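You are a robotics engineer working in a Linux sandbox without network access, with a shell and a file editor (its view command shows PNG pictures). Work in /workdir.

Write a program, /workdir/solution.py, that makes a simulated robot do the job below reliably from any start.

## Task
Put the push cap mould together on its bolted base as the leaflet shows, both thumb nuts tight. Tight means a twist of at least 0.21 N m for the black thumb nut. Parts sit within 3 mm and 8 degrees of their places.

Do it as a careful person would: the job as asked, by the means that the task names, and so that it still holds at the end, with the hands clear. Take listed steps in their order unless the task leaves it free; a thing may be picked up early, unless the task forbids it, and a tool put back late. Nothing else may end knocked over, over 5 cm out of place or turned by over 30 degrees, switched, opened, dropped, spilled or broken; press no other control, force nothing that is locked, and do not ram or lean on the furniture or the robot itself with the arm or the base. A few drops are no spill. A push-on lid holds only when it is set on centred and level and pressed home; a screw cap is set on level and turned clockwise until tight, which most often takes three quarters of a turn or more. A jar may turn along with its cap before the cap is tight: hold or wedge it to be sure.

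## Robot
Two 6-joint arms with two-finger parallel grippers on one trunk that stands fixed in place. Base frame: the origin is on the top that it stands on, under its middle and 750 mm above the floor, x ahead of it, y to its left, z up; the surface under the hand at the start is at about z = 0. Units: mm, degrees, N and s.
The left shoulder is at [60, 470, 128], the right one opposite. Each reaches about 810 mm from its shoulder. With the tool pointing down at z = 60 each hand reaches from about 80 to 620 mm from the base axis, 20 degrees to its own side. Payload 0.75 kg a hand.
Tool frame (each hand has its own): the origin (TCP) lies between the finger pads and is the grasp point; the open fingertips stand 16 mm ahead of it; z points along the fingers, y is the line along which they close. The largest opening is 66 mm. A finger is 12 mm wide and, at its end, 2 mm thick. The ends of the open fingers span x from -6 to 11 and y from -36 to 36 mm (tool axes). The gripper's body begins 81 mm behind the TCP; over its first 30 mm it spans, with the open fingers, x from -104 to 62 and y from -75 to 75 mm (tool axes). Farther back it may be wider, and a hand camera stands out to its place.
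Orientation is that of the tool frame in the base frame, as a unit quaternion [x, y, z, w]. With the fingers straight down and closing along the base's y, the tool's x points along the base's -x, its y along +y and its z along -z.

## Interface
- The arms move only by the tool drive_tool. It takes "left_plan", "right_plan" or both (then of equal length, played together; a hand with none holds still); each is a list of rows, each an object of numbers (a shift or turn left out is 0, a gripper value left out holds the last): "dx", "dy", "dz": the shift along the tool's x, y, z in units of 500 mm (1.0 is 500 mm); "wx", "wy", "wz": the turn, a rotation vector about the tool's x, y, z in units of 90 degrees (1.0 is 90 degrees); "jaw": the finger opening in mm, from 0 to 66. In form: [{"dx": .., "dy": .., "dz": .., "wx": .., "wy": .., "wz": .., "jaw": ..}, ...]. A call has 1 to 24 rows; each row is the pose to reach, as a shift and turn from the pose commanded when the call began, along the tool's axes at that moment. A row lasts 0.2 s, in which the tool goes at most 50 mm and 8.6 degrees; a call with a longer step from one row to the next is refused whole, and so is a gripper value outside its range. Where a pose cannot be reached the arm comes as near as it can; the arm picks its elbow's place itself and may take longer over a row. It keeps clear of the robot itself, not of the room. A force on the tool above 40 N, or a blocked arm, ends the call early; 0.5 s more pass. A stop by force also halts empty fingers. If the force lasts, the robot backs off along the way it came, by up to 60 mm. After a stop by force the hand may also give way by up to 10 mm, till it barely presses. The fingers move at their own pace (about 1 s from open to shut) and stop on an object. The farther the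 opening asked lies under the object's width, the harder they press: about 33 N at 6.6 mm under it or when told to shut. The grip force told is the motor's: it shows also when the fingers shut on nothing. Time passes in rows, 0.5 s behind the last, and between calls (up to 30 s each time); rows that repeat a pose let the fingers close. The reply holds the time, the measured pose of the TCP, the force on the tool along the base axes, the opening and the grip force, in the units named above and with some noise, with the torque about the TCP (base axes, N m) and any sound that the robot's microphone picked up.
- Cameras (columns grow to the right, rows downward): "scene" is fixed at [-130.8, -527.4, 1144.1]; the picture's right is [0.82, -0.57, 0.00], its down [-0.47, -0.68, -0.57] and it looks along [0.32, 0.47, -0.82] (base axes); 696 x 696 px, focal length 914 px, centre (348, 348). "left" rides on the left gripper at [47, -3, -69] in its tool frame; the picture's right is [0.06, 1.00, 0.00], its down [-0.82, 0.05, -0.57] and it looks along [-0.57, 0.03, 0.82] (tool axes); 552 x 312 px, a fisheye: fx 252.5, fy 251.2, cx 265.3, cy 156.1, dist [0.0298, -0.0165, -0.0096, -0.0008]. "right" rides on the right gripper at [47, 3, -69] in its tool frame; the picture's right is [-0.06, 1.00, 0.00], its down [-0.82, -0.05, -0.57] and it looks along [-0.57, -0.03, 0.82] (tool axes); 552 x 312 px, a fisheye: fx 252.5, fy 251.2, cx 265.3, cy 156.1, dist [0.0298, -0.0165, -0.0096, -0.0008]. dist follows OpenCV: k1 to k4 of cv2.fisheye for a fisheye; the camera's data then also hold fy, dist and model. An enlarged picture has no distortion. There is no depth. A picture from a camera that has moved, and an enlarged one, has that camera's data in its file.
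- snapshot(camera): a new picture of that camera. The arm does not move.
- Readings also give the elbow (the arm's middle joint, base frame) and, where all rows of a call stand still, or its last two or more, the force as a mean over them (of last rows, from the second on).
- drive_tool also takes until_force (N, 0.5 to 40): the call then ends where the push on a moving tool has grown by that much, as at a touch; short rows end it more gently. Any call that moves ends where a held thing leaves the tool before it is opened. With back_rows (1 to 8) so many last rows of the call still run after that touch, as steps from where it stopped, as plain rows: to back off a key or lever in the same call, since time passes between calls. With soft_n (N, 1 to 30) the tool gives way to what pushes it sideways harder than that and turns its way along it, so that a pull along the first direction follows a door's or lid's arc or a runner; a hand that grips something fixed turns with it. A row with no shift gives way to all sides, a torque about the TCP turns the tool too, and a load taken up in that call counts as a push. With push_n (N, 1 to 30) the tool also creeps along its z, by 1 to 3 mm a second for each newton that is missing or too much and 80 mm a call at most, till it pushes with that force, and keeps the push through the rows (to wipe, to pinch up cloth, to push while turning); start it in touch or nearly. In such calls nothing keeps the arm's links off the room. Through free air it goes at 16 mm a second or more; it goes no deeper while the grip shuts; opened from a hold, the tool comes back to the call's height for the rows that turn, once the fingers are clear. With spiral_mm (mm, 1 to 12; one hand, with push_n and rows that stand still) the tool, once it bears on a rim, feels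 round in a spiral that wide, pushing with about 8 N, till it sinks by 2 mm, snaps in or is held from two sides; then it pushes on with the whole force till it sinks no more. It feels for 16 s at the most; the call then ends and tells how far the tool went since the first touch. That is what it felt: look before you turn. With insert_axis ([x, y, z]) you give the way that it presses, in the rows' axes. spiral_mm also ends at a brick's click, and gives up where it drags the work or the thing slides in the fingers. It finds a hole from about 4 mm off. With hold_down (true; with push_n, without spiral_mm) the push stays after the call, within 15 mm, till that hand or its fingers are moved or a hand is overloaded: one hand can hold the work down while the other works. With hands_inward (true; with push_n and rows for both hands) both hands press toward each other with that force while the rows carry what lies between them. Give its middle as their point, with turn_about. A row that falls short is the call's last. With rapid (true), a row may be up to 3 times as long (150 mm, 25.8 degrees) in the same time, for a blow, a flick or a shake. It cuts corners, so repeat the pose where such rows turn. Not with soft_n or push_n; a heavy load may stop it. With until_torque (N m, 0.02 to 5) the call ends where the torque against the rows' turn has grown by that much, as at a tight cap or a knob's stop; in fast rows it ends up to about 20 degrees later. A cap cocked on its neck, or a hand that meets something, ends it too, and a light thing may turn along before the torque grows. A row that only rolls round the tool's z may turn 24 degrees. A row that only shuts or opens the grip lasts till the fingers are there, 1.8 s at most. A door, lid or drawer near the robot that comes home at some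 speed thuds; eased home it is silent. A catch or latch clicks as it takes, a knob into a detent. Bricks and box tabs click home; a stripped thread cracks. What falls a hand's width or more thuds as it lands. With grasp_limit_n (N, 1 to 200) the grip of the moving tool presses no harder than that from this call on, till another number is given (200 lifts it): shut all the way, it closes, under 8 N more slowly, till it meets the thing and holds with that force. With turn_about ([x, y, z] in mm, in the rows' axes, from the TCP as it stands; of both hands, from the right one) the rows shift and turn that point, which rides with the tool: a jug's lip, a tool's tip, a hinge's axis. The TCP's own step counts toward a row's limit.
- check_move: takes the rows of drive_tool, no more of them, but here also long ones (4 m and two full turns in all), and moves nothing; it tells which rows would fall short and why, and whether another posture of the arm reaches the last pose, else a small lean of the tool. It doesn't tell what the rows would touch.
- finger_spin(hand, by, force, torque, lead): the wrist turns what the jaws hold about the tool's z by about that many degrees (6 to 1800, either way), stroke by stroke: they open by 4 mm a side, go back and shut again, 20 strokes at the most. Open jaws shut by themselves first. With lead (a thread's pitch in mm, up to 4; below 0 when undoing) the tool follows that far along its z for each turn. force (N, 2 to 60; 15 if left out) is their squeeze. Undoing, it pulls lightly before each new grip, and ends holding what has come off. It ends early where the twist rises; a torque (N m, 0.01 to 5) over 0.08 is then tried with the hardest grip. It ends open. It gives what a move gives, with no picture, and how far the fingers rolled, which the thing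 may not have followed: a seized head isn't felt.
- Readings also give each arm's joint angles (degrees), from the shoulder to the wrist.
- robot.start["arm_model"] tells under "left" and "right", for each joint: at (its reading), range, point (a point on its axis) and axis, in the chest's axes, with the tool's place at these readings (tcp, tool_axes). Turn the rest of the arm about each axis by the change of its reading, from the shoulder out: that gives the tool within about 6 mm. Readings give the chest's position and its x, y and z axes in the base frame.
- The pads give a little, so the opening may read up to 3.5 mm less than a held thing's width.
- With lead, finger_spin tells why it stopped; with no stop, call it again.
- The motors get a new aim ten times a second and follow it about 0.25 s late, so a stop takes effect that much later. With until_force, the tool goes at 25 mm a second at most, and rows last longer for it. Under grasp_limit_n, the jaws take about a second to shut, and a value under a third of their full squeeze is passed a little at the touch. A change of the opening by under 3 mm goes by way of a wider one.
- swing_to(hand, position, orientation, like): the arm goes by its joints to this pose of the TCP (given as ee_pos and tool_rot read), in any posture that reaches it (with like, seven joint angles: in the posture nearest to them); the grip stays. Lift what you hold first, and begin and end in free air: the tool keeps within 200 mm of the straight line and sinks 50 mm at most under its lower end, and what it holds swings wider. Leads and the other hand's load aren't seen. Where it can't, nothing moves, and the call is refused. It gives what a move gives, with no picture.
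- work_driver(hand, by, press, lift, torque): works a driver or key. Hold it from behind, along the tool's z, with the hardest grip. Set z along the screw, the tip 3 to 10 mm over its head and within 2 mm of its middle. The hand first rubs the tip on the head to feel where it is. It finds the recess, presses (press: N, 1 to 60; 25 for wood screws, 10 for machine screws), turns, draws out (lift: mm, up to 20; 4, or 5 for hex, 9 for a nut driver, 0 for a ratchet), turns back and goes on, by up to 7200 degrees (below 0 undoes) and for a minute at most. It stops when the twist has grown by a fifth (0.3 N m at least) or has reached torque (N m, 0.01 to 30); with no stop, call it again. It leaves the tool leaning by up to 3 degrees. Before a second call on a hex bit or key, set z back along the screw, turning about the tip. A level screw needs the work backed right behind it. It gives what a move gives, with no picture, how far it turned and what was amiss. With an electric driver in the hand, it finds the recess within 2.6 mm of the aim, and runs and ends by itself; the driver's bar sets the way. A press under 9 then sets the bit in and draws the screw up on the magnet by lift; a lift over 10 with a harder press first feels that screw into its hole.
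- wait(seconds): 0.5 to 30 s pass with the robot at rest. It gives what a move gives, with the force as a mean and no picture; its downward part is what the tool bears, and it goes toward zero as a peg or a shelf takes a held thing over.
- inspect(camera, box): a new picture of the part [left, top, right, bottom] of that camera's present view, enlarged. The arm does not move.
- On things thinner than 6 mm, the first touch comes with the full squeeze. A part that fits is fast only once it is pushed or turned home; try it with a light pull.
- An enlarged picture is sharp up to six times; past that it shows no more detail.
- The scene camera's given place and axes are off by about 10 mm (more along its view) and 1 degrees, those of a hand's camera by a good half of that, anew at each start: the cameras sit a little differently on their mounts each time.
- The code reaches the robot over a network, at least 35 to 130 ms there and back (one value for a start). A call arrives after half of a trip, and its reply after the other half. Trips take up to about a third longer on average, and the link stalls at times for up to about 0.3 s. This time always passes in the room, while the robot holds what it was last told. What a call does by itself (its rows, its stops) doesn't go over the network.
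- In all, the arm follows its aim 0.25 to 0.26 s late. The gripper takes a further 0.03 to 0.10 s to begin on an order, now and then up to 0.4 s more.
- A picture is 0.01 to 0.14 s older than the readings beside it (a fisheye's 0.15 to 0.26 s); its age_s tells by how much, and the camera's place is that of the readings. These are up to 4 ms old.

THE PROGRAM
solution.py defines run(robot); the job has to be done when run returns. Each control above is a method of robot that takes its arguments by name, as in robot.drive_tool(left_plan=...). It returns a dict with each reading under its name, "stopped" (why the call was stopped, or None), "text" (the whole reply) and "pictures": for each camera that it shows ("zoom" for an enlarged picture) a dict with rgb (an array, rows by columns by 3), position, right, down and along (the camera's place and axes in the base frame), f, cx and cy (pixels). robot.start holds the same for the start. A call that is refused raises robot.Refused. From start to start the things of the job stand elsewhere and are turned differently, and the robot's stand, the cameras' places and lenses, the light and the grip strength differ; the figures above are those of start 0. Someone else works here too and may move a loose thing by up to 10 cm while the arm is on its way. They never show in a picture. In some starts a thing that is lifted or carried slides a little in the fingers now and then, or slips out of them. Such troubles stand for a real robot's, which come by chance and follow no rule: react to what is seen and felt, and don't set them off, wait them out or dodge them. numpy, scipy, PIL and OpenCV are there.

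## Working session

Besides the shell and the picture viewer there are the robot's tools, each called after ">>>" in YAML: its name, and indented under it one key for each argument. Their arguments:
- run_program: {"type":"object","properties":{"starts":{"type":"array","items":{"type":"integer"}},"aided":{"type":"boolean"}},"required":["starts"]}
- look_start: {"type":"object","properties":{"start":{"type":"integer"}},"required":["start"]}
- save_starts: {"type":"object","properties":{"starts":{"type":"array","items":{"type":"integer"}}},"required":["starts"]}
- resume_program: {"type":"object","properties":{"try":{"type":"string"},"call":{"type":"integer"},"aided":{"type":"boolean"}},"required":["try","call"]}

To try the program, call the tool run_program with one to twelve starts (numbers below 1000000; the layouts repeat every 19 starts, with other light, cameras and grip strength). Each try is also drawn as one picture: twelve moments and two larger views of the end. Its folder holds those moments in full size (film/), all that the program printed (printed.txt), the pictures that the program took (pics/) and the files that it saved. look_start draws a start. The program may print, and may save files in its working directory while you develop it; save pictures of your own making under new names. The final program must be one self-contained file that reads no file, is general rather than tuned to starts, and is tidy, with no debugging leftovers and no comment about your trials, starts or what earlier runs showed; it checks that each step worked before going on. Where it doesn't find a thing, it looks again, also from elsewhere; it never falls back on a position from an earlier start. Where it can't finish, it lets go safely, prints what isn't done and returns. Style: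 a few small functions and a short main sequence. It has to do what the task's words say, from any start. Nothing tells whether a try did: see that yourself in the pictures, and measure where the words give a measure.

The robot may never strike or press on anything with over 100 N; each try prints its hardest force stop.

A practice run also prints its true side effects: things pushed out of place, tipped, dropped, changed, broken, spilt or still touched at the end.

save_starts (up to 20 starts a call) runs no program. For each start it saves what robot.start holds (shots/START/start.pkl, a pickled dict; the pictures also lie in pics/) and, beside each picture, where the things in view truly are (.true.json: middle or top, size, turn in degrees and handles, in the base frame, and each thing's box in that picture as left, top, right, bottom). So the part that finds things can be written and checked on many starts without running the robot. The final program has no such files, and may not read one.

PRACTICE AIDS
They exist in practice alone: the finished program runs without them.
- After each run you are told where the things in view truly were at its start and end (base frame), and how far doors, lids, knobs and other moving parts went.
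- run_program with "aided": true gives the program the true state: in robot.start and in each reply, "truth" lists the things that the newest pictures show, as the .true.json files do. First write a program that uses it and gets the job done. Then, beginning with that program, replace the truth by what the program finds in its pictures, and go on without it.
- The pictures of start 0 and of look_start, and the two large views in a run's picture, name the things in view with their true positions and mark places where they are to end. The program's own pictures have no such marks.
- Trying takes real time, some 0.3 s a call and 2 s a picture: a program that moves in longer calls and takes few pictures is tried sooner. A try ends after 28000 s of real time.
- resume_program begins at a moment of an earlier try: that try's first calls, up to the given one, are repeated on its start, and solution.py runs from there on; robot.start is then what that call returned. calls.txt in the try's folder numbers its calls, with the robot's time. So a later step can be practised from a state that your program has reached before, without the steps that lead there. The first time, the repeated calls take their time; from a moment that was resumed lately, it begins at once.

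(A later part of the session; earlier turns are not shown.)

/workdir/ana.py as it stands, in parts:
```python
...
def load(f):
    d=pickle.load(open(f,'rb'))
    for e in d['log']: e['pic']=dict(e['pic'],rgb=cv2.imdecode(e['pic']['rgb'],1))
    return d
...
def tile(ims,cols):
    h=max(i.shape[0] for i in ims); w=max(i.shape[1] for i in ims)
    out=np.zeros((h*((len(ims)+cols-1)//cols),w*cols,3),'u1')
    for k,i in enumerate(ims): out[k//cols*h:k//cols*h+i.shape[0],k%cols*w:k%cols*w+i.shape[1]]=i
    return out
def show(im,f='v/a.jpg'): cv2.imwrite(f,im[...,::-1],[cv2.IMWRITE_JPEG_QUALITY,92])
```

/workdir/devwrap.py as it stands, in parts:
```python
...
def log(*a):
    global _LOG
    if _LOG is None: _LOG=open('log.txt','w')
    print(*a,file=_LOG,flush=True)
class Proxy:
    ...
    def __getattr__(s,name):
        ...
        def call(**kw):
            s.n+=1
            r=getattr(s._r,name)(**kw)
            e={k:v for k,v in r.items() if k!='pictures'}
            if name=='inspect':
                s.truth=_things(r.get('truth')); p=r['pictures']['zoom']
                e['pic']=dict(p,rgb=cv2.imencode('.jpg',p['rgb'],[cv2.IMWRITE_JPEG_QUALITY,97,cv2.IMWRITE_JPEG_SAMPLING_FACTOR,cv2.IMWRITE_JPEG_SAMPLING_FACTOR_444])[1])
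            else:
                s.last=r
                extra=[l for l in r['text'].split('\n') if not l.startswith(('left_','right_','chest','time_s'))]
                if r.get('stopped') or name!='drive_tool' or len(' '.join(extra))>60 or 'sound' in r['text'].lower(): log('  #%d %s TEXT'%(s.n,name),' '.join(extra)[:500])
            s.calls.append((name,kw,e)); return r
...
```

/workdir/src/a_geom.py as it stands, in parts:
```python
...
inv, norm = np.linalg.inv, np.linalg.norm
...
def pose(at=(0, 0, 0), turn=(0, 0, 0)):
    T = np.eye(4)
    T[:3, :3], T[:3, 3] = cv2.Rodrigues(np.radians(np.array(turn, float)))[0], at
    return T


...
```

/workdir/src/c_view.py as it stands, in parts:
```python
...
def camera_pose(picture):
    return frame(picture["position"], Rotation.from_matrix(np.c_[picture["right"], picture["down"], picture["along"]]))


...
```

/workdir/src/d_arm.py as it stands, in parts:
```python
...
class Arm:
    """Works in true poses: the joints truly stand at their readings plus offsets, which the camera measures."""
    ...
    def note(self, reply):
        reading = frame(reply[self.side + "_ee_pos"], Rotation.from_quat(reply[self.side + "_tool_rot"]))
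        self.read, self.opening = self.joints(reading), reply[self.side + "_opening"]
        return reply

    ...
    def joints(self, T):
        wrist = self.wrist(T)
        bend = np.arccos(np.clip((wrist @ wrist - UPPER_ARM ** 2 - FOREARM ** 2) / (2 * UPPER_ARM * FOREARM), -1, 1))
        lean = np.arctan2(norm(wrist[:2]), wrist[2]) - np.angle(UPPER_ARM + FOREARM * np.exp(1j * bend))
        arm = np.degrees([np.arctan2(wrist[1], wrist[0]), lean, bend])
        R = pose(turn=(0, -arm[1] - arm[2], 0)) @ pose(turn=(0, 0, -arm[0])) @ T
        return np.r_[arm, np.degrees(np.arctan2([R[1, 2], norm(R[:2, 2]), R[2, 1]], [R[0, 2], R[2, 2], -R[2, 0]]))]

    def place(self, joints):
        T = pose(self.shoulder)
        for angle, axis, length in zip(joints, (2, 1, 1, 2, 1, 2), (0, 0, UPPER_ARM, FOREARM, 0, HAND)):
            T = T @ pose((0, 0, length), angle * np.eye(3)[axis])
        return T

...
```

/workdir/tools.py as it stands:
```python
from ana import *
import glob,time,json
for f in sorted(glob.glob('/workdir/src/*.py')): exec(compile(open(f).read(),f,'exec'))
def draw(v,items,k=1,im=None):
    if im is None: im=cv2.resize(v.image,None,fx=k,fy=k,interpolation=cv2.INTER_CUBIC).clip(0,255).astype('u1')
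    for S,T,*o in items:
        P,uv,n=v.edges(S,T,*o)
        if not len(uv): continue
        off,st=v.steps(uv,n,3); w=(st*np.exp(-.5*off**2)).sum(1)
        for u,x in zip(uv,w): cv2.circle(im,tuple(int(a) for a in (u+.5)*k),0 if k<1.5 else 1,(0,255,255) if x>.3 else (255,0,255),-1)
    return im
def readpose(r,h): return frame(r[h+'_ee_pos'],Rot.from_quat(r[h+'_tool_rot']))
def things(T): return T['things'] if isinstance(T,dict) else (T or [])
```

```bash
cd /workdir; cat > ov.py <<'E'
# ov.py RUN cols size call... : pictures of these calls with the fits drawn in
import sys,os
from ana import *
d=pickle.load(open(f'runs/{sys.argv[1]}/log.pkl','rb')); ims=[]; size=int(sys.argv[3]); k=size/552
if os.path.exists('v/a.jpg'): os.remove('v/a.jpg')
for a in sys.argv[4:]:
    if '_' in a: d=pickle.load(open(f'runs/{a}/log.pkl','rb')); continue
    n=int(a); im=cv2.resize(cv2.imdecode(d['calls'][n-1][2]['pic']['rgb'],1),(size,size),interpolation=cv2.INTER_CUBIC if k>1 else cv2.INTER_AREA)
    for (m,(uv,nn),q),c in zip([f for f in d['fits'] if f[0]==n][-4:],((0,255,255),(255,0,255),(255,255,0),(255,128,0))):
        for u in uv: cv2.circle(im,tuple(int(x) for x in (u+.5)*k),0 if k<1.3 else 1,c,-1)
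    cv2.putText(im,a,(5,18),0,.6,(255,255,0),1); ims.append(im)
show(tile(ims,int(sys.argv[2])))
E
head -c 1500 runs/010_start2/log.txt; for r in 010_start2 010_start7; do echo; grep -v TEXT runs/$r/log.txt | sed -n '/^CAL/,/^Trace/p' | cut -c1-200; tail -1 runs/$r/log.txt; done
```

```text
  #1 drive_tool TEXT right joints allow a turn about the tool's z of: [170.0, -170.0]
  #1 t2 r p45 [ 308.8 -449.3  272.1] err [-0.2 -1.1  2.1  0.  -0.2 -0.2] F [6.8, 1.3, 6.0] o 65.8
  #2 drive_tool TEXT left joints allow a turn about the tool's z of: [170.0, -170.0]
  #2 t5 l p45 [308.3 447.9 270.8] err [-0.7 -0.3  0.8 -0.4 -0.3  0.3] F [6.4, -1.5, 4.4] o 65.8
  #3 look f466
  #4 drive_tool TEXT left joints allow a turn about the tool's z of: [170.0, -170.0]
  #4 t7 l p45 [307.9 449.5 268.5] err [-1.1  1.3 -1.5  0.4  0.3 -0.2] F [-3.3, 0.7, -2.4] o 65.8
  #5 look f466
  #6 drive_tool TEXT left joints allow a turn about the tool's z of: [170.0, -170.0]
  #6 t9 l p45 [479.2 469.2 268.1] err [-0.8 -0.8 -1.9 -0.2  0.3 -0.3] F [-11.8, 0.7, -6.3] o 65.8
  #7 look f466
  #8 drive_tool TEXT left joints allow a turn about the tool's z of: [170.0, -170.0]
  #8 t11 l p45 [426.6 258.6 267.5] err [ 2.9 -1.4 -2.5  0.3  0.1  0.5] F [6.1, -2.3, 2.8] o 65.8
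  #9 look f466
  #10 drive_tool TEXT left joints allow a turn about the tool's z of: [170.0, -170.0]
  #10 t13 l p45 [281.8 116.4 268.2] err [-0.8  2.6 -1.8  0.4  0.3 -0.2] F [4.7, -8.0, 3.6] o 65.8
  #11 look f466
  #12 drive_tool TEXT left joints allow a turn about the tool's z of: [170.0, -170.0]
  #12 t15 l p45 [ 95.5  48.3 270.6] err [-1.1 -3.3  0.6 -0.5 -0.3 -0.1] F [1.8, 0.8, -1.3] o 65.8
  #13 look f466
  #14 drive_tool TEXT left joints allow a turn about the tool's z of: [170.0, -170.0]
  #14 t17 l p45 [-45.2 245.6 274.1] err [ 
CAL (array([ 1.07, -1.12,  0.89, -2.25,  1.14, -1.73]), array([ 55.34, -11.09, -69.07])) (array([ 0.24, -0.42, -0.01,  0.9 , -0.27,  2.25]), array([ 44.5 ,   3.07, -66.16])) [300.64  52.37] 90.6053080
stock 17
PART black ejector plate 0 call 48 real 55 cpu 7
PLAN black ejector plate [183. 226.   0.] left c0.7 lean-0 left c0.5 lean-0 [301.  52.  16.]
  #49 t72 l p45 [195.5 225.5  93.5] err [ 0.6 -1.4  4.5 -0.4 -0.5  0. ] F [0.8, -0.8, 3.7] o 65.8
  #50 look f566 | black ejecto [183.0, 226.0, 6.0] y-176.0 t0
    fit 0.73 [177.5 229.6  -1.9] d [ 1.22  0.41 -0.62  0.15  0.6   0.7 ]
  #51 t73 l p20 [192.1 229.1  32.6] err [ 2.4 -1.6  0.6 -0.1 -0.3 -0.1] F [1.4, -0.2, 3.4] o 65.8
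  #52 t75 l p8 [190.  230.4  16.4] err [ 0.3 -0.3  0.9  0.   0.1  0.4] F [0.0, 0.8, 9.9] o 65.5
  #53 jaws 0 -> 55.8 20.3 [189.8 230.6  16.4]
  #54 t78 l p12 [188.  233.1  41.7] err [-1.7  2.5 -3.8  0.5  0.4 -0.2] F [0.4, -0.5, -10.7] o 55.8
  #55 t82 l p45 [190.4  75.1 148.4] err [ 0.2  1.8 -4.   0.6  0.4 -0.1] F [-3.3, 11.2, -6.7] o 55.8
  #56 look f494 | black ejecto [194.0, 83.0, 138.0] y90.0 t1
    fit 0.77 [ 1.9 -0.   8. ] d [-1.14 -0.01 -1.99  0.25 -0.29  0.28]
    fit 0.87 [301.8  53.   -0.9] d [ 1.18  0.59 -0.95  0.39  0.14 -0.41]
  #57 t84 l p30 [299.9  41.4 149.4] err [-2.  -0.3 -1.4  0.1  0.2 -0.1] F [-8.8, 14.3, -8.8] o 55.8
  #58 t86 l p15 [302.6  39.6  66.3] err [ 0.7 -2.1 -1.1  0.1  0.2 -0.3] F [-0.4, -0.8, 0.2] o 55.8
  #59 t86 l p8 [301.8  42.6  57.2] err [-0.1  0.9 -3.2  0.4 -0.1  0.1] F [8.4, -14.5, -5.5] o 55.8
  #60 t87 l p8 [301.8  42.9  57.7] err [-0.1  1.2 -2.7  0.4 -0.1  0.1] F [1.5, -1.2, -10.5] o 55.8
  #61 t88 l p8 [301.5  42.7  58.4] err [-0.4  1.  -2.   0.4 -0.  -0.2] F [0.5, -0.2, -11.0] o 55.8
  #62 t89 l p8 [301.6  41.3  59.9] err [-0.3 -0.4 -0.5 -0.1 -0.  -0.2] F [0.1, 0.1, -9.9] o 55.8
  #63 t90 l p8 [301.5  41.2  60.3] err [-0.4 -0.5 -0.1  0.   0.1 -0.2] F [2.4, -2.8, -10.3] o 55.8
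  #64 t91 l p8 [301.2  42.5  58.1] err [-0.7  0.8 -2.3  0.   0.1 -0.1] F [7.5, -15.0, -6.8] o 55.8
  #65 t92 l p7 [302.1  42.6  55. ] err [ 0.2  0.9  2.6 -0.1 -0.1  0.1] F [0.6, -1.2, -1.3] o 55.8
  #66 t93 l p7 [302.1  42.7  52.8] err [ 0.1  1.   3.4 -0.2 -0.2  0.3] F [1.4, -1.5, -0.5] o 55.8
  #67 t94 l p7 [301.9  42.1  45.3] err [ 0.   0.4  4.1 -0.1  0.   0.3] F [0.7, -0.5, -1.0] o 55.8
  #68 t96 l p7 [302.3  42.4  42.7] err [ 0.3  0.7  4.6 -0.2 -0.2 -0.2] F [0.5, -0.7, -0.6] o 55.8
  #69 t97 l p7 [302.2  42.6  35.2] err [ 0.2  0.9  5.3 -0.4 -0.2  0.4] F [-1.4, 4.9, 1.1] o 55.8
  #70 t98 l p7 [302.3  42.2  34.4] err [ 0.3  0.5  7.5 -0.3 -0.1 -0.3] F [-6.4, 12.1, 0.4] o 55.8
Traceback (most recent call last):
END real 75 cpu 7

CAL (array([-0.83,  0.41, -0.96,  1.48, -0.54,  0.47]), array([ 39.03,  -0.06, -60.65])) (array([-1.03, -0.53,  0.4 ,  1.02,  0.11,  0.26]), array([ 47.67,   3.25, -63.64])) [306.48  49.01] 92.1616453
stock 17
PART black ejector plate 0 call 48 real 57 cpu 7
PLAN black ejector plate [151. 218.   0.] left c0.5 lean-0 left c0.5 lean-0 [306.  49.  16.]
  #49 t73 l p45 [160.1 213.2  92.5] err [-1.7  0.5  3.5 -0.6 -0.3  0.3] F [1.6, -0.7, 4.4] o 66.2
  #50 look f534 | black ejecto [151.0, 218.0, 6.0] y154.0 t0
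    fit 0.67 [155.  215.6   1.4] d [ 0.15 -1.19  0.58 -0.17 -0.02  1.93]
  #51 t74 l p20 [165.2 209.7  35.3] err [-0.7 -1.  -0.2 -0.2  0.1  0.2] F [-0.3, -1.7, 4.4] o 66.2
  #52 t76 l p8 [166.8 209.3  18.1] err [ 0.8 -1.4 -0.8 -0.1 -0.   0.1] F [-1.9, -1.7, 7.8] o 66.1
  #53 t77 l p8 [166.1 212.   18.6] err [ 0.2  1.3 -0.3  0.2 -0.1 -0.1] F [2.3, -7.5, -4.8] o 66.2
  #54 t78 l p8 [166.4 210.3  20.3] err [ 0.5 -0.4  1.3 -0.  -0.1 -0.1] F [-3.5, 4.5, -2.7] o 66.2
  #55 t79 l p8 [166.4 210.7  18.5] err [ 0.5 -0.  -0.4  0.1  0.   0. ] F [1.4, -1.6, 4.3] o 66.2
  #56 jaws 0 -> 55.6 32.3 [166.2 211.2  18. ]
  #57 t82 l p12 [165.7 212.1  47.6] err [-0.2  1.4 -1.3  0.6  0.3 -0.2] F [-0.8, -0.5, -12.1] o 55.6
  #58 t85 l p45 [198.2  69.7 146.7] err [ 2.   1.9 -3.9  0.5 -0.   0.7] F [-3.8, 12.4, -7.9] o 55.6
  #59 look f423 | black ejecto [196.0, 83.0, 135.0] y91.0 t1
    fit 0.81 [ 2.2 -0.   9.6] d [-0.81 -0.01 -0.37 -0.46  0.28 -0.34]
    fit 0.51 [306.   49.8  -1. ] d [-0.44  0.77 -0.96  0.03 -0.01  0.01]
  #60 t87 l p30 [305.4  38.9 148.4] err [-1.2  0.4 -1.9  0.7  0.3 -0.3] F [-9.7, 14.8, -9.3] o 55.6
  #61 t89 l p15 [307.8  38.3  65.7] err [ 1.3 -0.3 -1.6 -0.6 -0.  -0.1] F [0.5, -2.0, 0.0] o 55.6
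  #62 t90 l p8 [306.6  37.9  58.9] err [ 0.1 -0.6 -1.4 -0.1 -0.2  0.1] F [-1.1, 3.2, -1.6] o 55.6
  #63 t91 l p8 [305.5  38.8  59.4] err [-1.   0.2 -0.9  0.4  0.2  0.1] F [-6.4, 10.6, -6.9] o 55.6
  #64 t92 l p8 [305.4  39.   59.6] err [-1.1  0.4 -0.7  0.4  0.2  0.1] F [-2.0, 1.5, -6.9] o 55.6
  #65 t93 l p8 [305.9  37.8  59.8] err [-0.6 -0.8 -0.5  0.1  0.1  0.1] F [3.1, -6.7, -5.9] o 55.6
  #66 t94 l p8 [305.9  37.8  59.9] err [-0.6 -0.8 -0.4  0.1 -0.   0.1] F [2.0, -4.6, -7.1] o 55.6
  #67 t95 l p8 [306.2  38.1  60. ] err [-0.3 -0.5 -0.3  0.1  0.1 -0.1] F [-0.7, -0.6, -6.9] o 55.6
  #68 t96 l p7 [307.   37.1  54.1] err [ 0.4 -1.5  1.8 -0.4 -0.3  0.1] F [1.5, -1.8, -0.4] o 55.6
  #69 t97 l p7 [307.2  37.   42.5] err [ 0.6 -1.5  1.5 -0.4 -0.2  0. ] F [0.7, -1.6, -0.2] o 55.6
  #70 t98 l p7 [307.4  37.4  33.6] err [ 0.8 -1.2  3.8 -0.4 -0.2 -0. ] F [1.0, -4.3, 3.7] o 55.6
  #71 jaws 66 -> 65.9 0.0 [307.6  37.   33.4]
  #72 t101 l p15 [308.5  34.8  82.5] err [ 1.2 -2.6  3.9 -0.8 -0.4 -0.1] F [-1.2, 0.4, -5.4] o 65.9
PART ejector pin -27 call 72 real 77 cpu 7
PLAN ejector pin [ 480. -200.    4.] right c0.2 lean-12 right c0.6 lean-12 [307.  22.  22.]
  #73 t105 l p45 [305.5 446.9 275.7] err [-3.5 -1.3  5.7 -0.2 -1.  -0.2] F [7.1, -0.8, 4.8] o 65.9
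  #74 t108 r p45 [ 469.7 -207.5  122.5] err [ 0.4 -1.2 -7.4 -0.2  0.5 -0.4] F [0.8, 0.9, 3.3] o 38.2
  #75 look f913 | ejector pin [480.0, -200.0, 39.0] y-90.0 t0
    fit 0.53 [ 482.5 -205.5    2.2] d [ 0.32  1.2  -1.47 -0.46 -0.44  0.05]
  #76 t109 r p20 [ 480.7 -204.9   92.6] err [-1.9 -0.2 -1.8 -0.4  0.6  0. ] F [-3.2, -1.3, 0.9] o 22.3
  #77 t110 r p8 [ 483.5 -204.    68.1] err [ 0.9  0.6  1.6  0.1 -0.2  0. ] F [1.4, 0.6, 3.1] o 22.3
  #78 t112 r p8 [ 483.8 -203.8   66.3] err [ 1.2  0.8 -0.2  0.1 -0.2 -0.1] F [0.9, 0.3, 3.8] o 22.3
  #79 t112 r p8 [ 482.4 -205.2   66. ] err [-0.2 -0.6 -0.5 -0.2  0.2 -0. ] F [3.7, 2.6, 0.0] o 22.3
  #80 jaws 0 -> 6.8 32.1 [ 481.6 -205.3   65.7]
  #81 t115 r p12 [ 483.  -204.3   94. ] err [ 0.4  0.3 -2.4 -0.2  0.2 -0.1] F [0.7, 0.6, -5.0] o 6.8
  #82 t119 r p45 [305.5  21.2 107.1] err [-2.1 -0.3  1.6  0.1 -0.1  0.3] F [0.7, 0.9, 3.5] o 6.8
  #83 look f448 | ejector pin [300.0, 24.0, 80.0] y-27.0 t1
    fit 0.45 [ 0.5 -0.1 10.3] d [-1.09 -0.11  0.04  0.2  -0.92 -0.04]
    fit 0.42 [310.8  48.5  -0.3] d [ 4.37 -0.55 -0.33 -0.43 -1.3  -1.08]
  #84 t120 r p8 [312.   20.   93.1] err [ 2.7 -0.7 -1.1  0.3 -0.  -0.1] F [1.1, 1.7, 3.7] o 6.8
  #85 t121 r p8 [311.1  21.1  93.9] err [ 1.7  0.4 -0.4  0.   0.1 -0.1] F [-5.2, -11.8, -2.2] o 6.8
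  #86 t122 r p8 [310.6  20.9  94. ] err [ 1.3  0.2 -0.3 -0.1  0.2  0. ] F [5.2, 9.5, 0.5] o 6.8
  #87 t123 r p8 [310.1  20.4  92. ] err [ 0.8 -0.3 -2.2 -0.2 -0.  -0. ] F [8.5, 14.5, 0.9] o 6.8
  #88 t124 r p8 [309.1  20.7  92.2] err [-0.2  0.  -2.  -0.2 -0.  -0. ] F [6.6, 11.2, -2.2] o 6.8
  #89 t125 r p8 [308.5  20.2  92.3] err [-0.8 -0.5 -1.9 -0.4  0.2 -0. ] F [2.4, 7.1, -2.5] o 6.8
  #90 look f448 | ejector pin [304.0, 23.0, 65.0] y-28.0 t2
    fit 0.32 [ 0.6 -0.2 10.3] d [ 0.1  -0.15 -0.12 -0.01  0.56  0.  ]
Traceback (most recent call last):
END real 93 cpu 8
```

```bash
cd /workdir && sed -i "s/l.startswith(('left_','right_','chest','time_s'))/l.startswith(('left_','right_','chest','time_s','left joints allow','right joints allow'))/" devwrap.py; grep TEXT runs/010_start2/log.txt | sed 's/.*TEXT//' | sort | uniq -c; python3 ov.py 010_start2 3 600 50 56 010_start7 59 75 83 90
```

```text
     14  left joints allow a turn about the tool's z of: [140.0, -200.0]
      1  left joints allow a turn about the tool's z of: [150.0, -190.0]
     10  left joints allow a turn about the tool's z of: [170.0, -170.0]
      1  left joints allow a turn about the tool's z of: [230.0, -110.0]
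      4  left joints allow a turn about the tool's z of: [240.0, -110.0]
      1  left joints allow a turn about the tool's z of: [250.0, -90.0]
      1  left joints allow a turn about the tool's z of: [90.0, -250.0]
     11  right joints allow a turn about the tool's z of: [170.0, -170.0]
      1  right joints allow a turn about the tool's z of: [210.0, -130.0]
      1  right joints allow a turn about the tool's z of: [250.0, -90.0]
      1  right joints allow a turn about the tool's z of: [90.0, -250.0]
```

View /workdir/v/a.jpg

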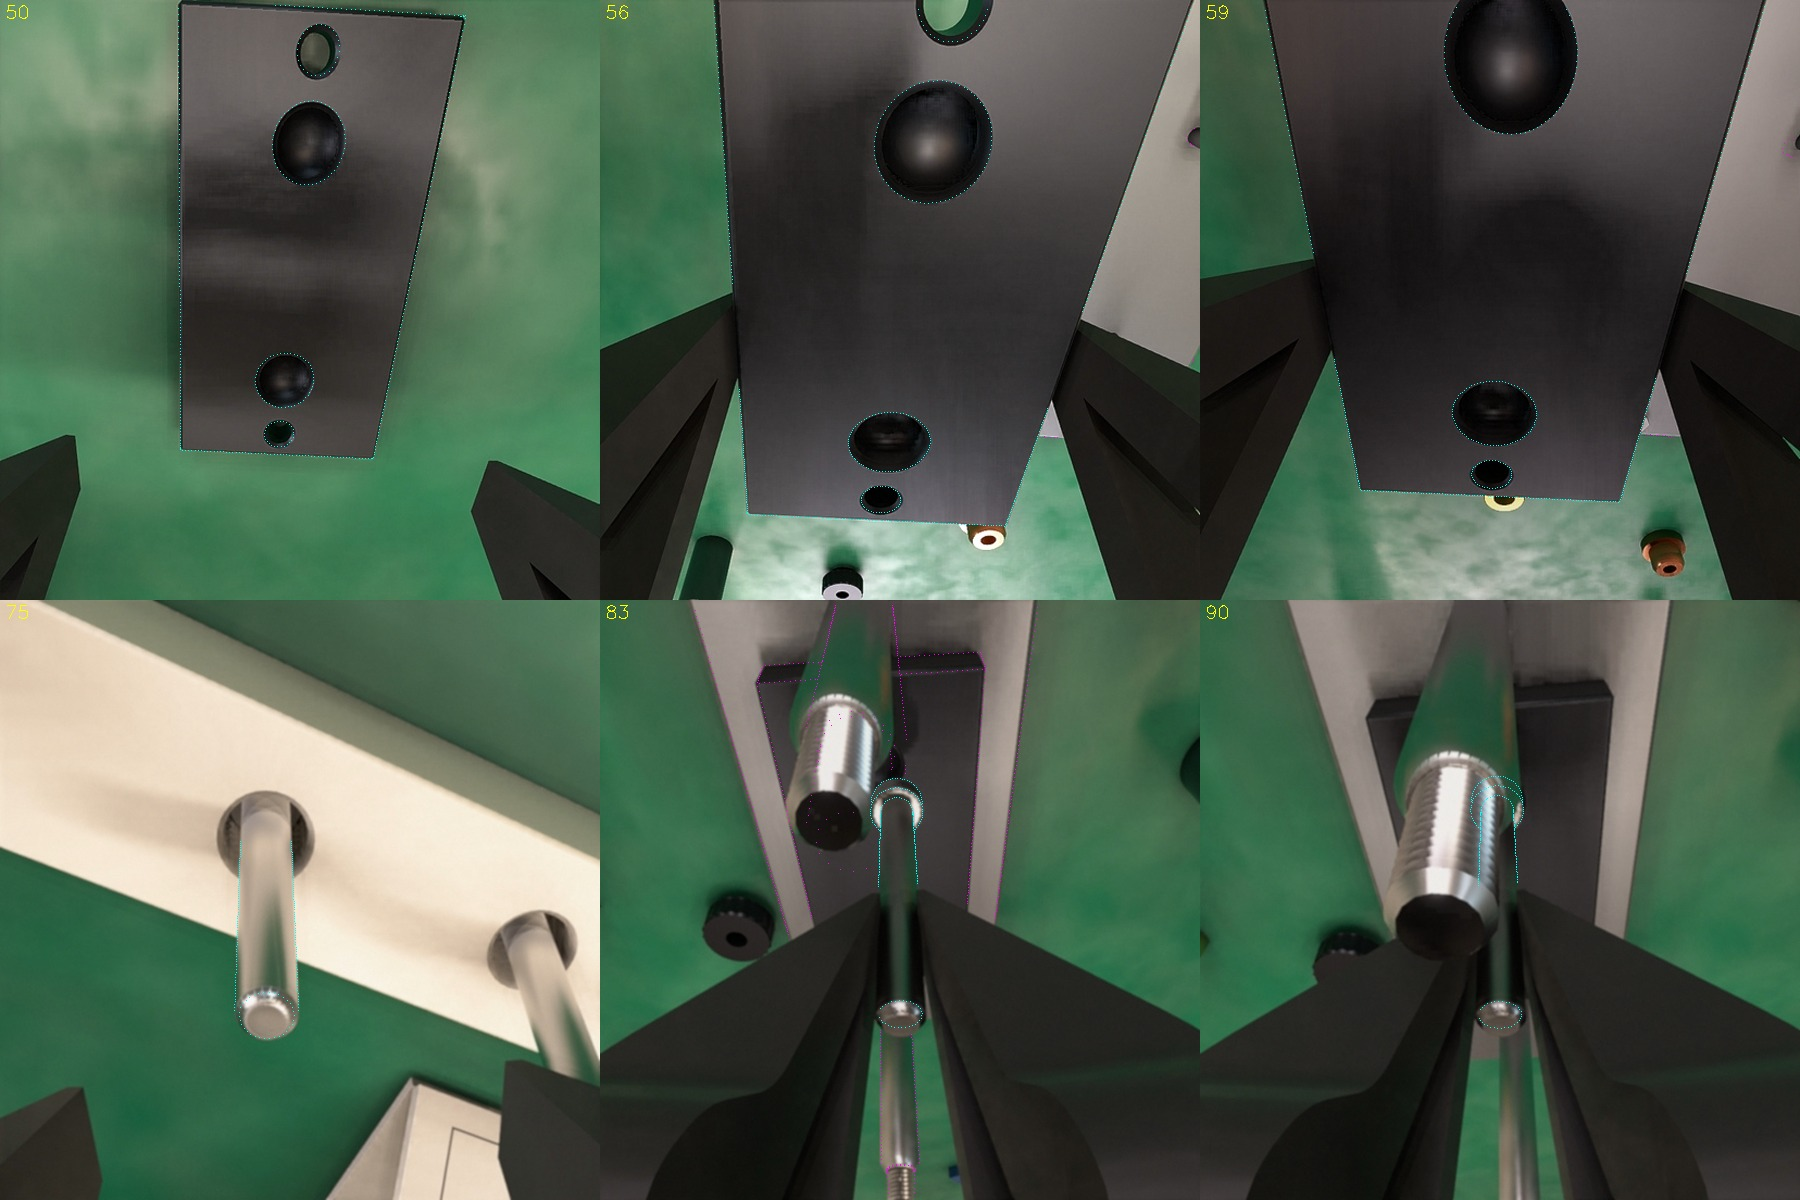

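```bash
cd /workdir && cat > jl.py <<'E'
import sys
from tools import *
def joints_log(run):
    d=pickle.load(open(f'runs/{run}/log.pkl','rb'))
    class R: start=d['start']
    A={h:Arm(R,h) for h in('left','right')}; out=[]
    for n,(name,kw,e) in enumerate(d['calls'],1):
        for h,a in A.items():
            if h+'_plan' in kw:
                cs=[a.joints(a.aim@pose([r[k]*500 for k in('dx','dy','dz')],[r[k]*90 for k in('wx','wy','wz')])) for r in kw[h+'_plan']]
                c0,q0=a.joints(a.aim),a.read; a.aim=a.place(cs[-1]); a.note(e); out.append((n,h,c0,q0,np.array(cs),a.read,e))
            if kw.get('camera')==h: out.append((n,h,None,a.read,None,a.joints(camera_pose(e['pic'])@inv(a.mount)),e))
    return out
if __name__=='__main__':
  for n,h,c0,q0,cs,q,e in joints_log(sys.argv[1]):
    if int(sys.argv[2])<=n<=int(sys.argv[3]):
        if c0 is None: print(n,'pic',q-q0,e['pic']['age_s'])
        else: print(n,h[0],len(cs),'dc',(cs[-1]-c0).clip(-9,9),'dq',(q-q0).clip(-9,9),'lag',cs[-1]-q)
E
python3 jl.py 010_start2 49 70; python3 jl.py 010_start7 74 90
```

```text
49 l 9 dc [-2.77 -9.    9.    2.55 -9.    9.  ] dq [-2.64 -9.    9.    2.78 -9.    9.  ] lag [ 0.03  0.23 -0.21  0.04 -0.16  0.62]
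50 pic [-0.02  0.15 -0.03  0.    0.   -0.01] 0.224
51 l 5 dc [-0.07  6.76  6.59 -0.91 -9.   -1.28] dq [ 0.07  7.02  6.25 -0.58 -9.   -0.57] lag [-0.11 -0.03  0.13 -0.29 -0.   -0.08]
52 l 4 dc [-0.12  2.42  1.45 -0.27 -3.67 -0.05] dq [-0.06  2.28  1.37 -0.39 -3.34 -0.32] lag [-0.17  0.11  0.21 -0.17 -0.33  0.2 ]
53 l 1 dc [ 0.  0. -0. -0.  0.  0.] dq [ 0.03 -0.11  0.15 -0.07 -0.14  0.08] lag [-0.2   0.22  0.07 -0.1  -0.2   0.12]
54 l 4 dc [-0.05 -5.44 -2.89  0.22  6.69  0.64] dq [-0.12 -3.88 -1.74  0.14  6.28  0.36] lag [-0.13 -1.34 -1.09 -0.02  0.21  0.4 ]
55 l 17 dc [-9.    9.   -9.    0.62  9.    9.  ] dq [-9.    9.   -9.    0.45  9.    9.  ] lag [-0.31 -0.46 -1.47  0.15  0.17  0.35]
56 pic [-0.32 -0.06  0.2   0.19 -0.24 -0.39] 0.245
57 l 6 dc [ 9.    9.   -9.    0.68  8.64  9.  ] dq [ 9.    9.   -9.    0.49  8.54  9.  ] lag [ 0.15 -0.43 -1.74  0.33  0.28  0.42]
58 l 7 dc [ 0.12  3.08  9.    0.19 -9.   -0.69] dq [ 0.13  3.71  9.    0.11 -9.    0.15] lag [ 0.14 -1.05  0.14  0.42 -0.39 -0.43]
59 l 2 dc [ 0.02 -1.08  1.34  0.09 -1.29 -0.26] dq [-0.05  0.05  1.75  0.38 -1.69 -0.57] lag [ 0.21 -2.17 -0.28  0.13  0.01 -0.12]
60 l 2 dc [ 0.04 -0.09 -1.04 -0.24  0.37  0.74] dq [ 0.02 -0.09  0.05 -0.    0.04  0.02] lag [ 0.23 -2.18 -1.37 -0.11  0.35  0.6 ]
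61 l 2 dc [ 0.02 -0.12 -0.26 -0.19  0.15  0.2 ] dq [-0.03  0.03 -0.2  -0.04  0.27  0.32] lag [ 0.28 -2.32 -1.43 -0.26  0.22  0.48]
62 l 2 dc [ 0.03 -0.09 -0.05 -0.11 -0.34 -0.26] dq [ 0.03 -0.14 -0.07 -0.25 -0.22  0.11] lag [ 0.28 -2.28 -1.41 -0.11  0.1   0.12]
63 l 2 dc [ 0.02 -0.01 -0.02  0.07  0.32 -0.51] dq [-0.    0.06 -0.18 -0.04  0.24  0.02] lag [ 0.3  -2.35 -1.25 -0.01  0.18 -0.41]
64 l 2 dc [ 0.02 -0.03  0.85  0.25 -0.24 -0.08] dq [ 0.04 -0.11  0.63  0.01 -0.52 -0.07] lag [ 0.27 -2.27 -1.03  0.23  0.47 -0.43]
65 l 2 dc [ 0.    1.74  1.    0.02 -1.04 -0.05] dq [ 0.07  0.13  0.41  0.08 -0.75 -0.14] lag [ 0.21 -0.66 -0.44  0.18  0.18 -0.33]
66 l 2 dc [-0.29  0.2   0.25 -0.17 -0.46  0.13] dq [-0.02  0.05  0.36  0.04 -0.51 -0.21] lag [-0.07 -0.51 -0.55 -0.04  0.24  0.01]
67 l 3 dc [-0.07  0.58  0.66 -0.15 -1.24  0.68] dq [ 0.02  0.73  0.26 -0.17 -0.8   0.04] lag [-0.15 -0.65 -0.14 -0.02 -0.2   0.66]
68 l 3 dc [-0.    0.22  0.23  0.33 -0.45 -0.  ] dq [-0.03  0.04  0.44  0.19 -0.68  0.36] lag [-0.13 -0.48 -0.36  0.12  0.03  0.29]
69 l 3 dc [ 0.    0.62  0.59 -0.32 -1.21 -0.84] dq [ 0.07  0.4   0.85 -0.18 -1.41 -0.41] lag [-0.2  -0.25 -0.62 -0.03  0.23 -0.14]
70 l 3 dc [ 0.    0.23 -0.66  0.33 -0.44  0.83] dq [-0.04  0.22 -0.23  0.08  0.14  0.58] lag [-0.16 -0.24 -1.05  0.22 -0.34  0.1 ]
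74 r 10 dc [ 9.    9.   -9.   -1.58 -9.    3.3 ] dq [ 9.   9.  -9.  -1.5 -9.   3.5] lag [ 0.2  -0.24 -0.62 -0.05  0.36  0.22]
75 pic [-0.02  0.02 -0.   -0.1   0.04  0.04] 0.247
76 r 3 dc [-0.55  3.49  0.29 -0.97 -4.43  0.81] dq [-0.1   3.71  0.11 -1.   -3.66  0.88] lag [-0.26 -0.46 -0.43 -0.02 -0.42  0.15]
77 r 5 dc [-0.09  1.79  2.68 -0.06 -4.99  0.11] dq [-0.09  1.57  2.58 -0.08 -5.14  0.11] lag [-0.26 -0.24 -0.33 -0.01 -0.28  0.15]
78 r 2 dc [-0.01  0.04  0.19  0.11 -0.03 -0.14] dq [ 0.01  0.2   0.03 -0.03 -0.22  0.17] lag [-0.27 -0.4  -0.18  0.13 -0.08 -0.16]
79 r 2 dc [-0.01 -0.89  0.11  0.04  0.38 -0.39] dq [-0.03 -0.03  0.04 -0.05  0.5  -0.13] lag [-0.25 -1.27 -0.1   0.22 -0.2  -0.42]
80 r 1 dc [ 0.  0.  0. -0.  0.  0.] dq [-0.03 -0.01  0.04  0.23  0.14 -0.14] lag [-0.22 -1.26 -0.14 -0.01 -0.34 -0.28]
81 r 4 dc [ 0.21 -2.3  -3.82 -0.02  4.64 -0.22] dq [ 0.07 -1.68 -2.99 -0.11  4.5   0.04] lag [-0.08 -1.88 -0.97  0.09 -0.2  -0.54]
82 r 15 dc [ 9.    9.   -9.    8.07  9.   -9.  ] dq [ 9.    9.   -9.    7.92  9.   -9.  ] lag [-0.02 -0.22 -0.51  0.23 -0.07 -0.44]
83 pic [-0.04  0.09 -0.13 -0.03  0.07 -0.11] 0.234
84 r 3 dc [ 0.32  1.26  0.15 -2.15 -0.79  2.5 ] dq [-0.02  1.29  0.3  -1.82 -1.19  1.62] lag [ 0.31 -0.25 -0.66 -0.09  0.34  0.44]
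85 r 2 dc [ 0.19 -0.13 -1.18 -0.07  0.48  0.15] dq [ 0.17  0.29 -0.67 -0.09  0.62  0.22] lag [ 0.33 -0.67 -1.17 -0.07  0.19  0.37]
86 r 2 dc [ 0.06 -1.06  1.08 -0.05 -0.16  0.05] dq [ 0.01  0.   -0.04  0.03  0.15 -0.07] lag [ 0.37 -1.74 -0.06 -0.16 -0.12  0.49]
87 r 2 dc [ 0.05 -0.25  0.2  -0.05 -0.18  0.07] dq [ 0.11 -0.04  0.42 -0.24 -0.33  0.15] lag [ 0.32 -1.95 -0.28  0.03  0.03  0.41]
88 r 2 dc [ 0.01 -0.13  0.03  0.25 -0.01  0.  ] dq [ 0.11 -0.05  0.05 -0.02 -0.01  0.12] lag [ 0.22 -2.03 -0.3   0.31  0.03  0.29]
89 r 2 dc [-0.43 -0.09  0.01  0.08 -0.01 -0.69] dq [ 0.   -0.02 -0.    0.06  0.24 -0.  ] lag [-0.22 -2.1  -0.29  0.32 -0.22 -0.39]
90 pic [ 0.03  0.19 -0.33 -0.18  0.23  0.03] 0.245
```

```bash
cd /workdir && wc -l src/*.py *.py && cat build.sh
```

```text
   154 src/a_geom.py
    78 src/b_parts.py
   159 src/c_view.py
   151 src/d_arm.py
    78 src/e_bench.py
   308 src/f_job.py
    25 ana.py
    39 devlib.py
    96 devwrap.py
    40 dims.py
    47 dry.py
    26 e1.py
    26 e2.py
    38 e3.py
    40 e4.py
    18 jl.py
    12 kin0.py
    14 mont.py
    12 ov.py
  1030 solution.py
    15 t1.py
    24 t10.py
     9 t11.py
    26 t2.py
     8 t3.py
    25 t4.py
    21 t5.py
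    25 t6.py
     7 t7.py
    16 t8.py
    36 t9.py
    13 tools.py
   104 vis0.py
     6 x1.py
  2726 total
#!/bin/sh
# build.sh [experiment.py]: with an argument, a development build; without, the final program
cd /workdir
if [ -n "$1" ]; then cat src/*.py devwrap.py "$1" > solution.py; else cat src/*.py > solution.py; fi
python3 -c "import solution; print('ok', len(open('solution.py').readlines()))"
```

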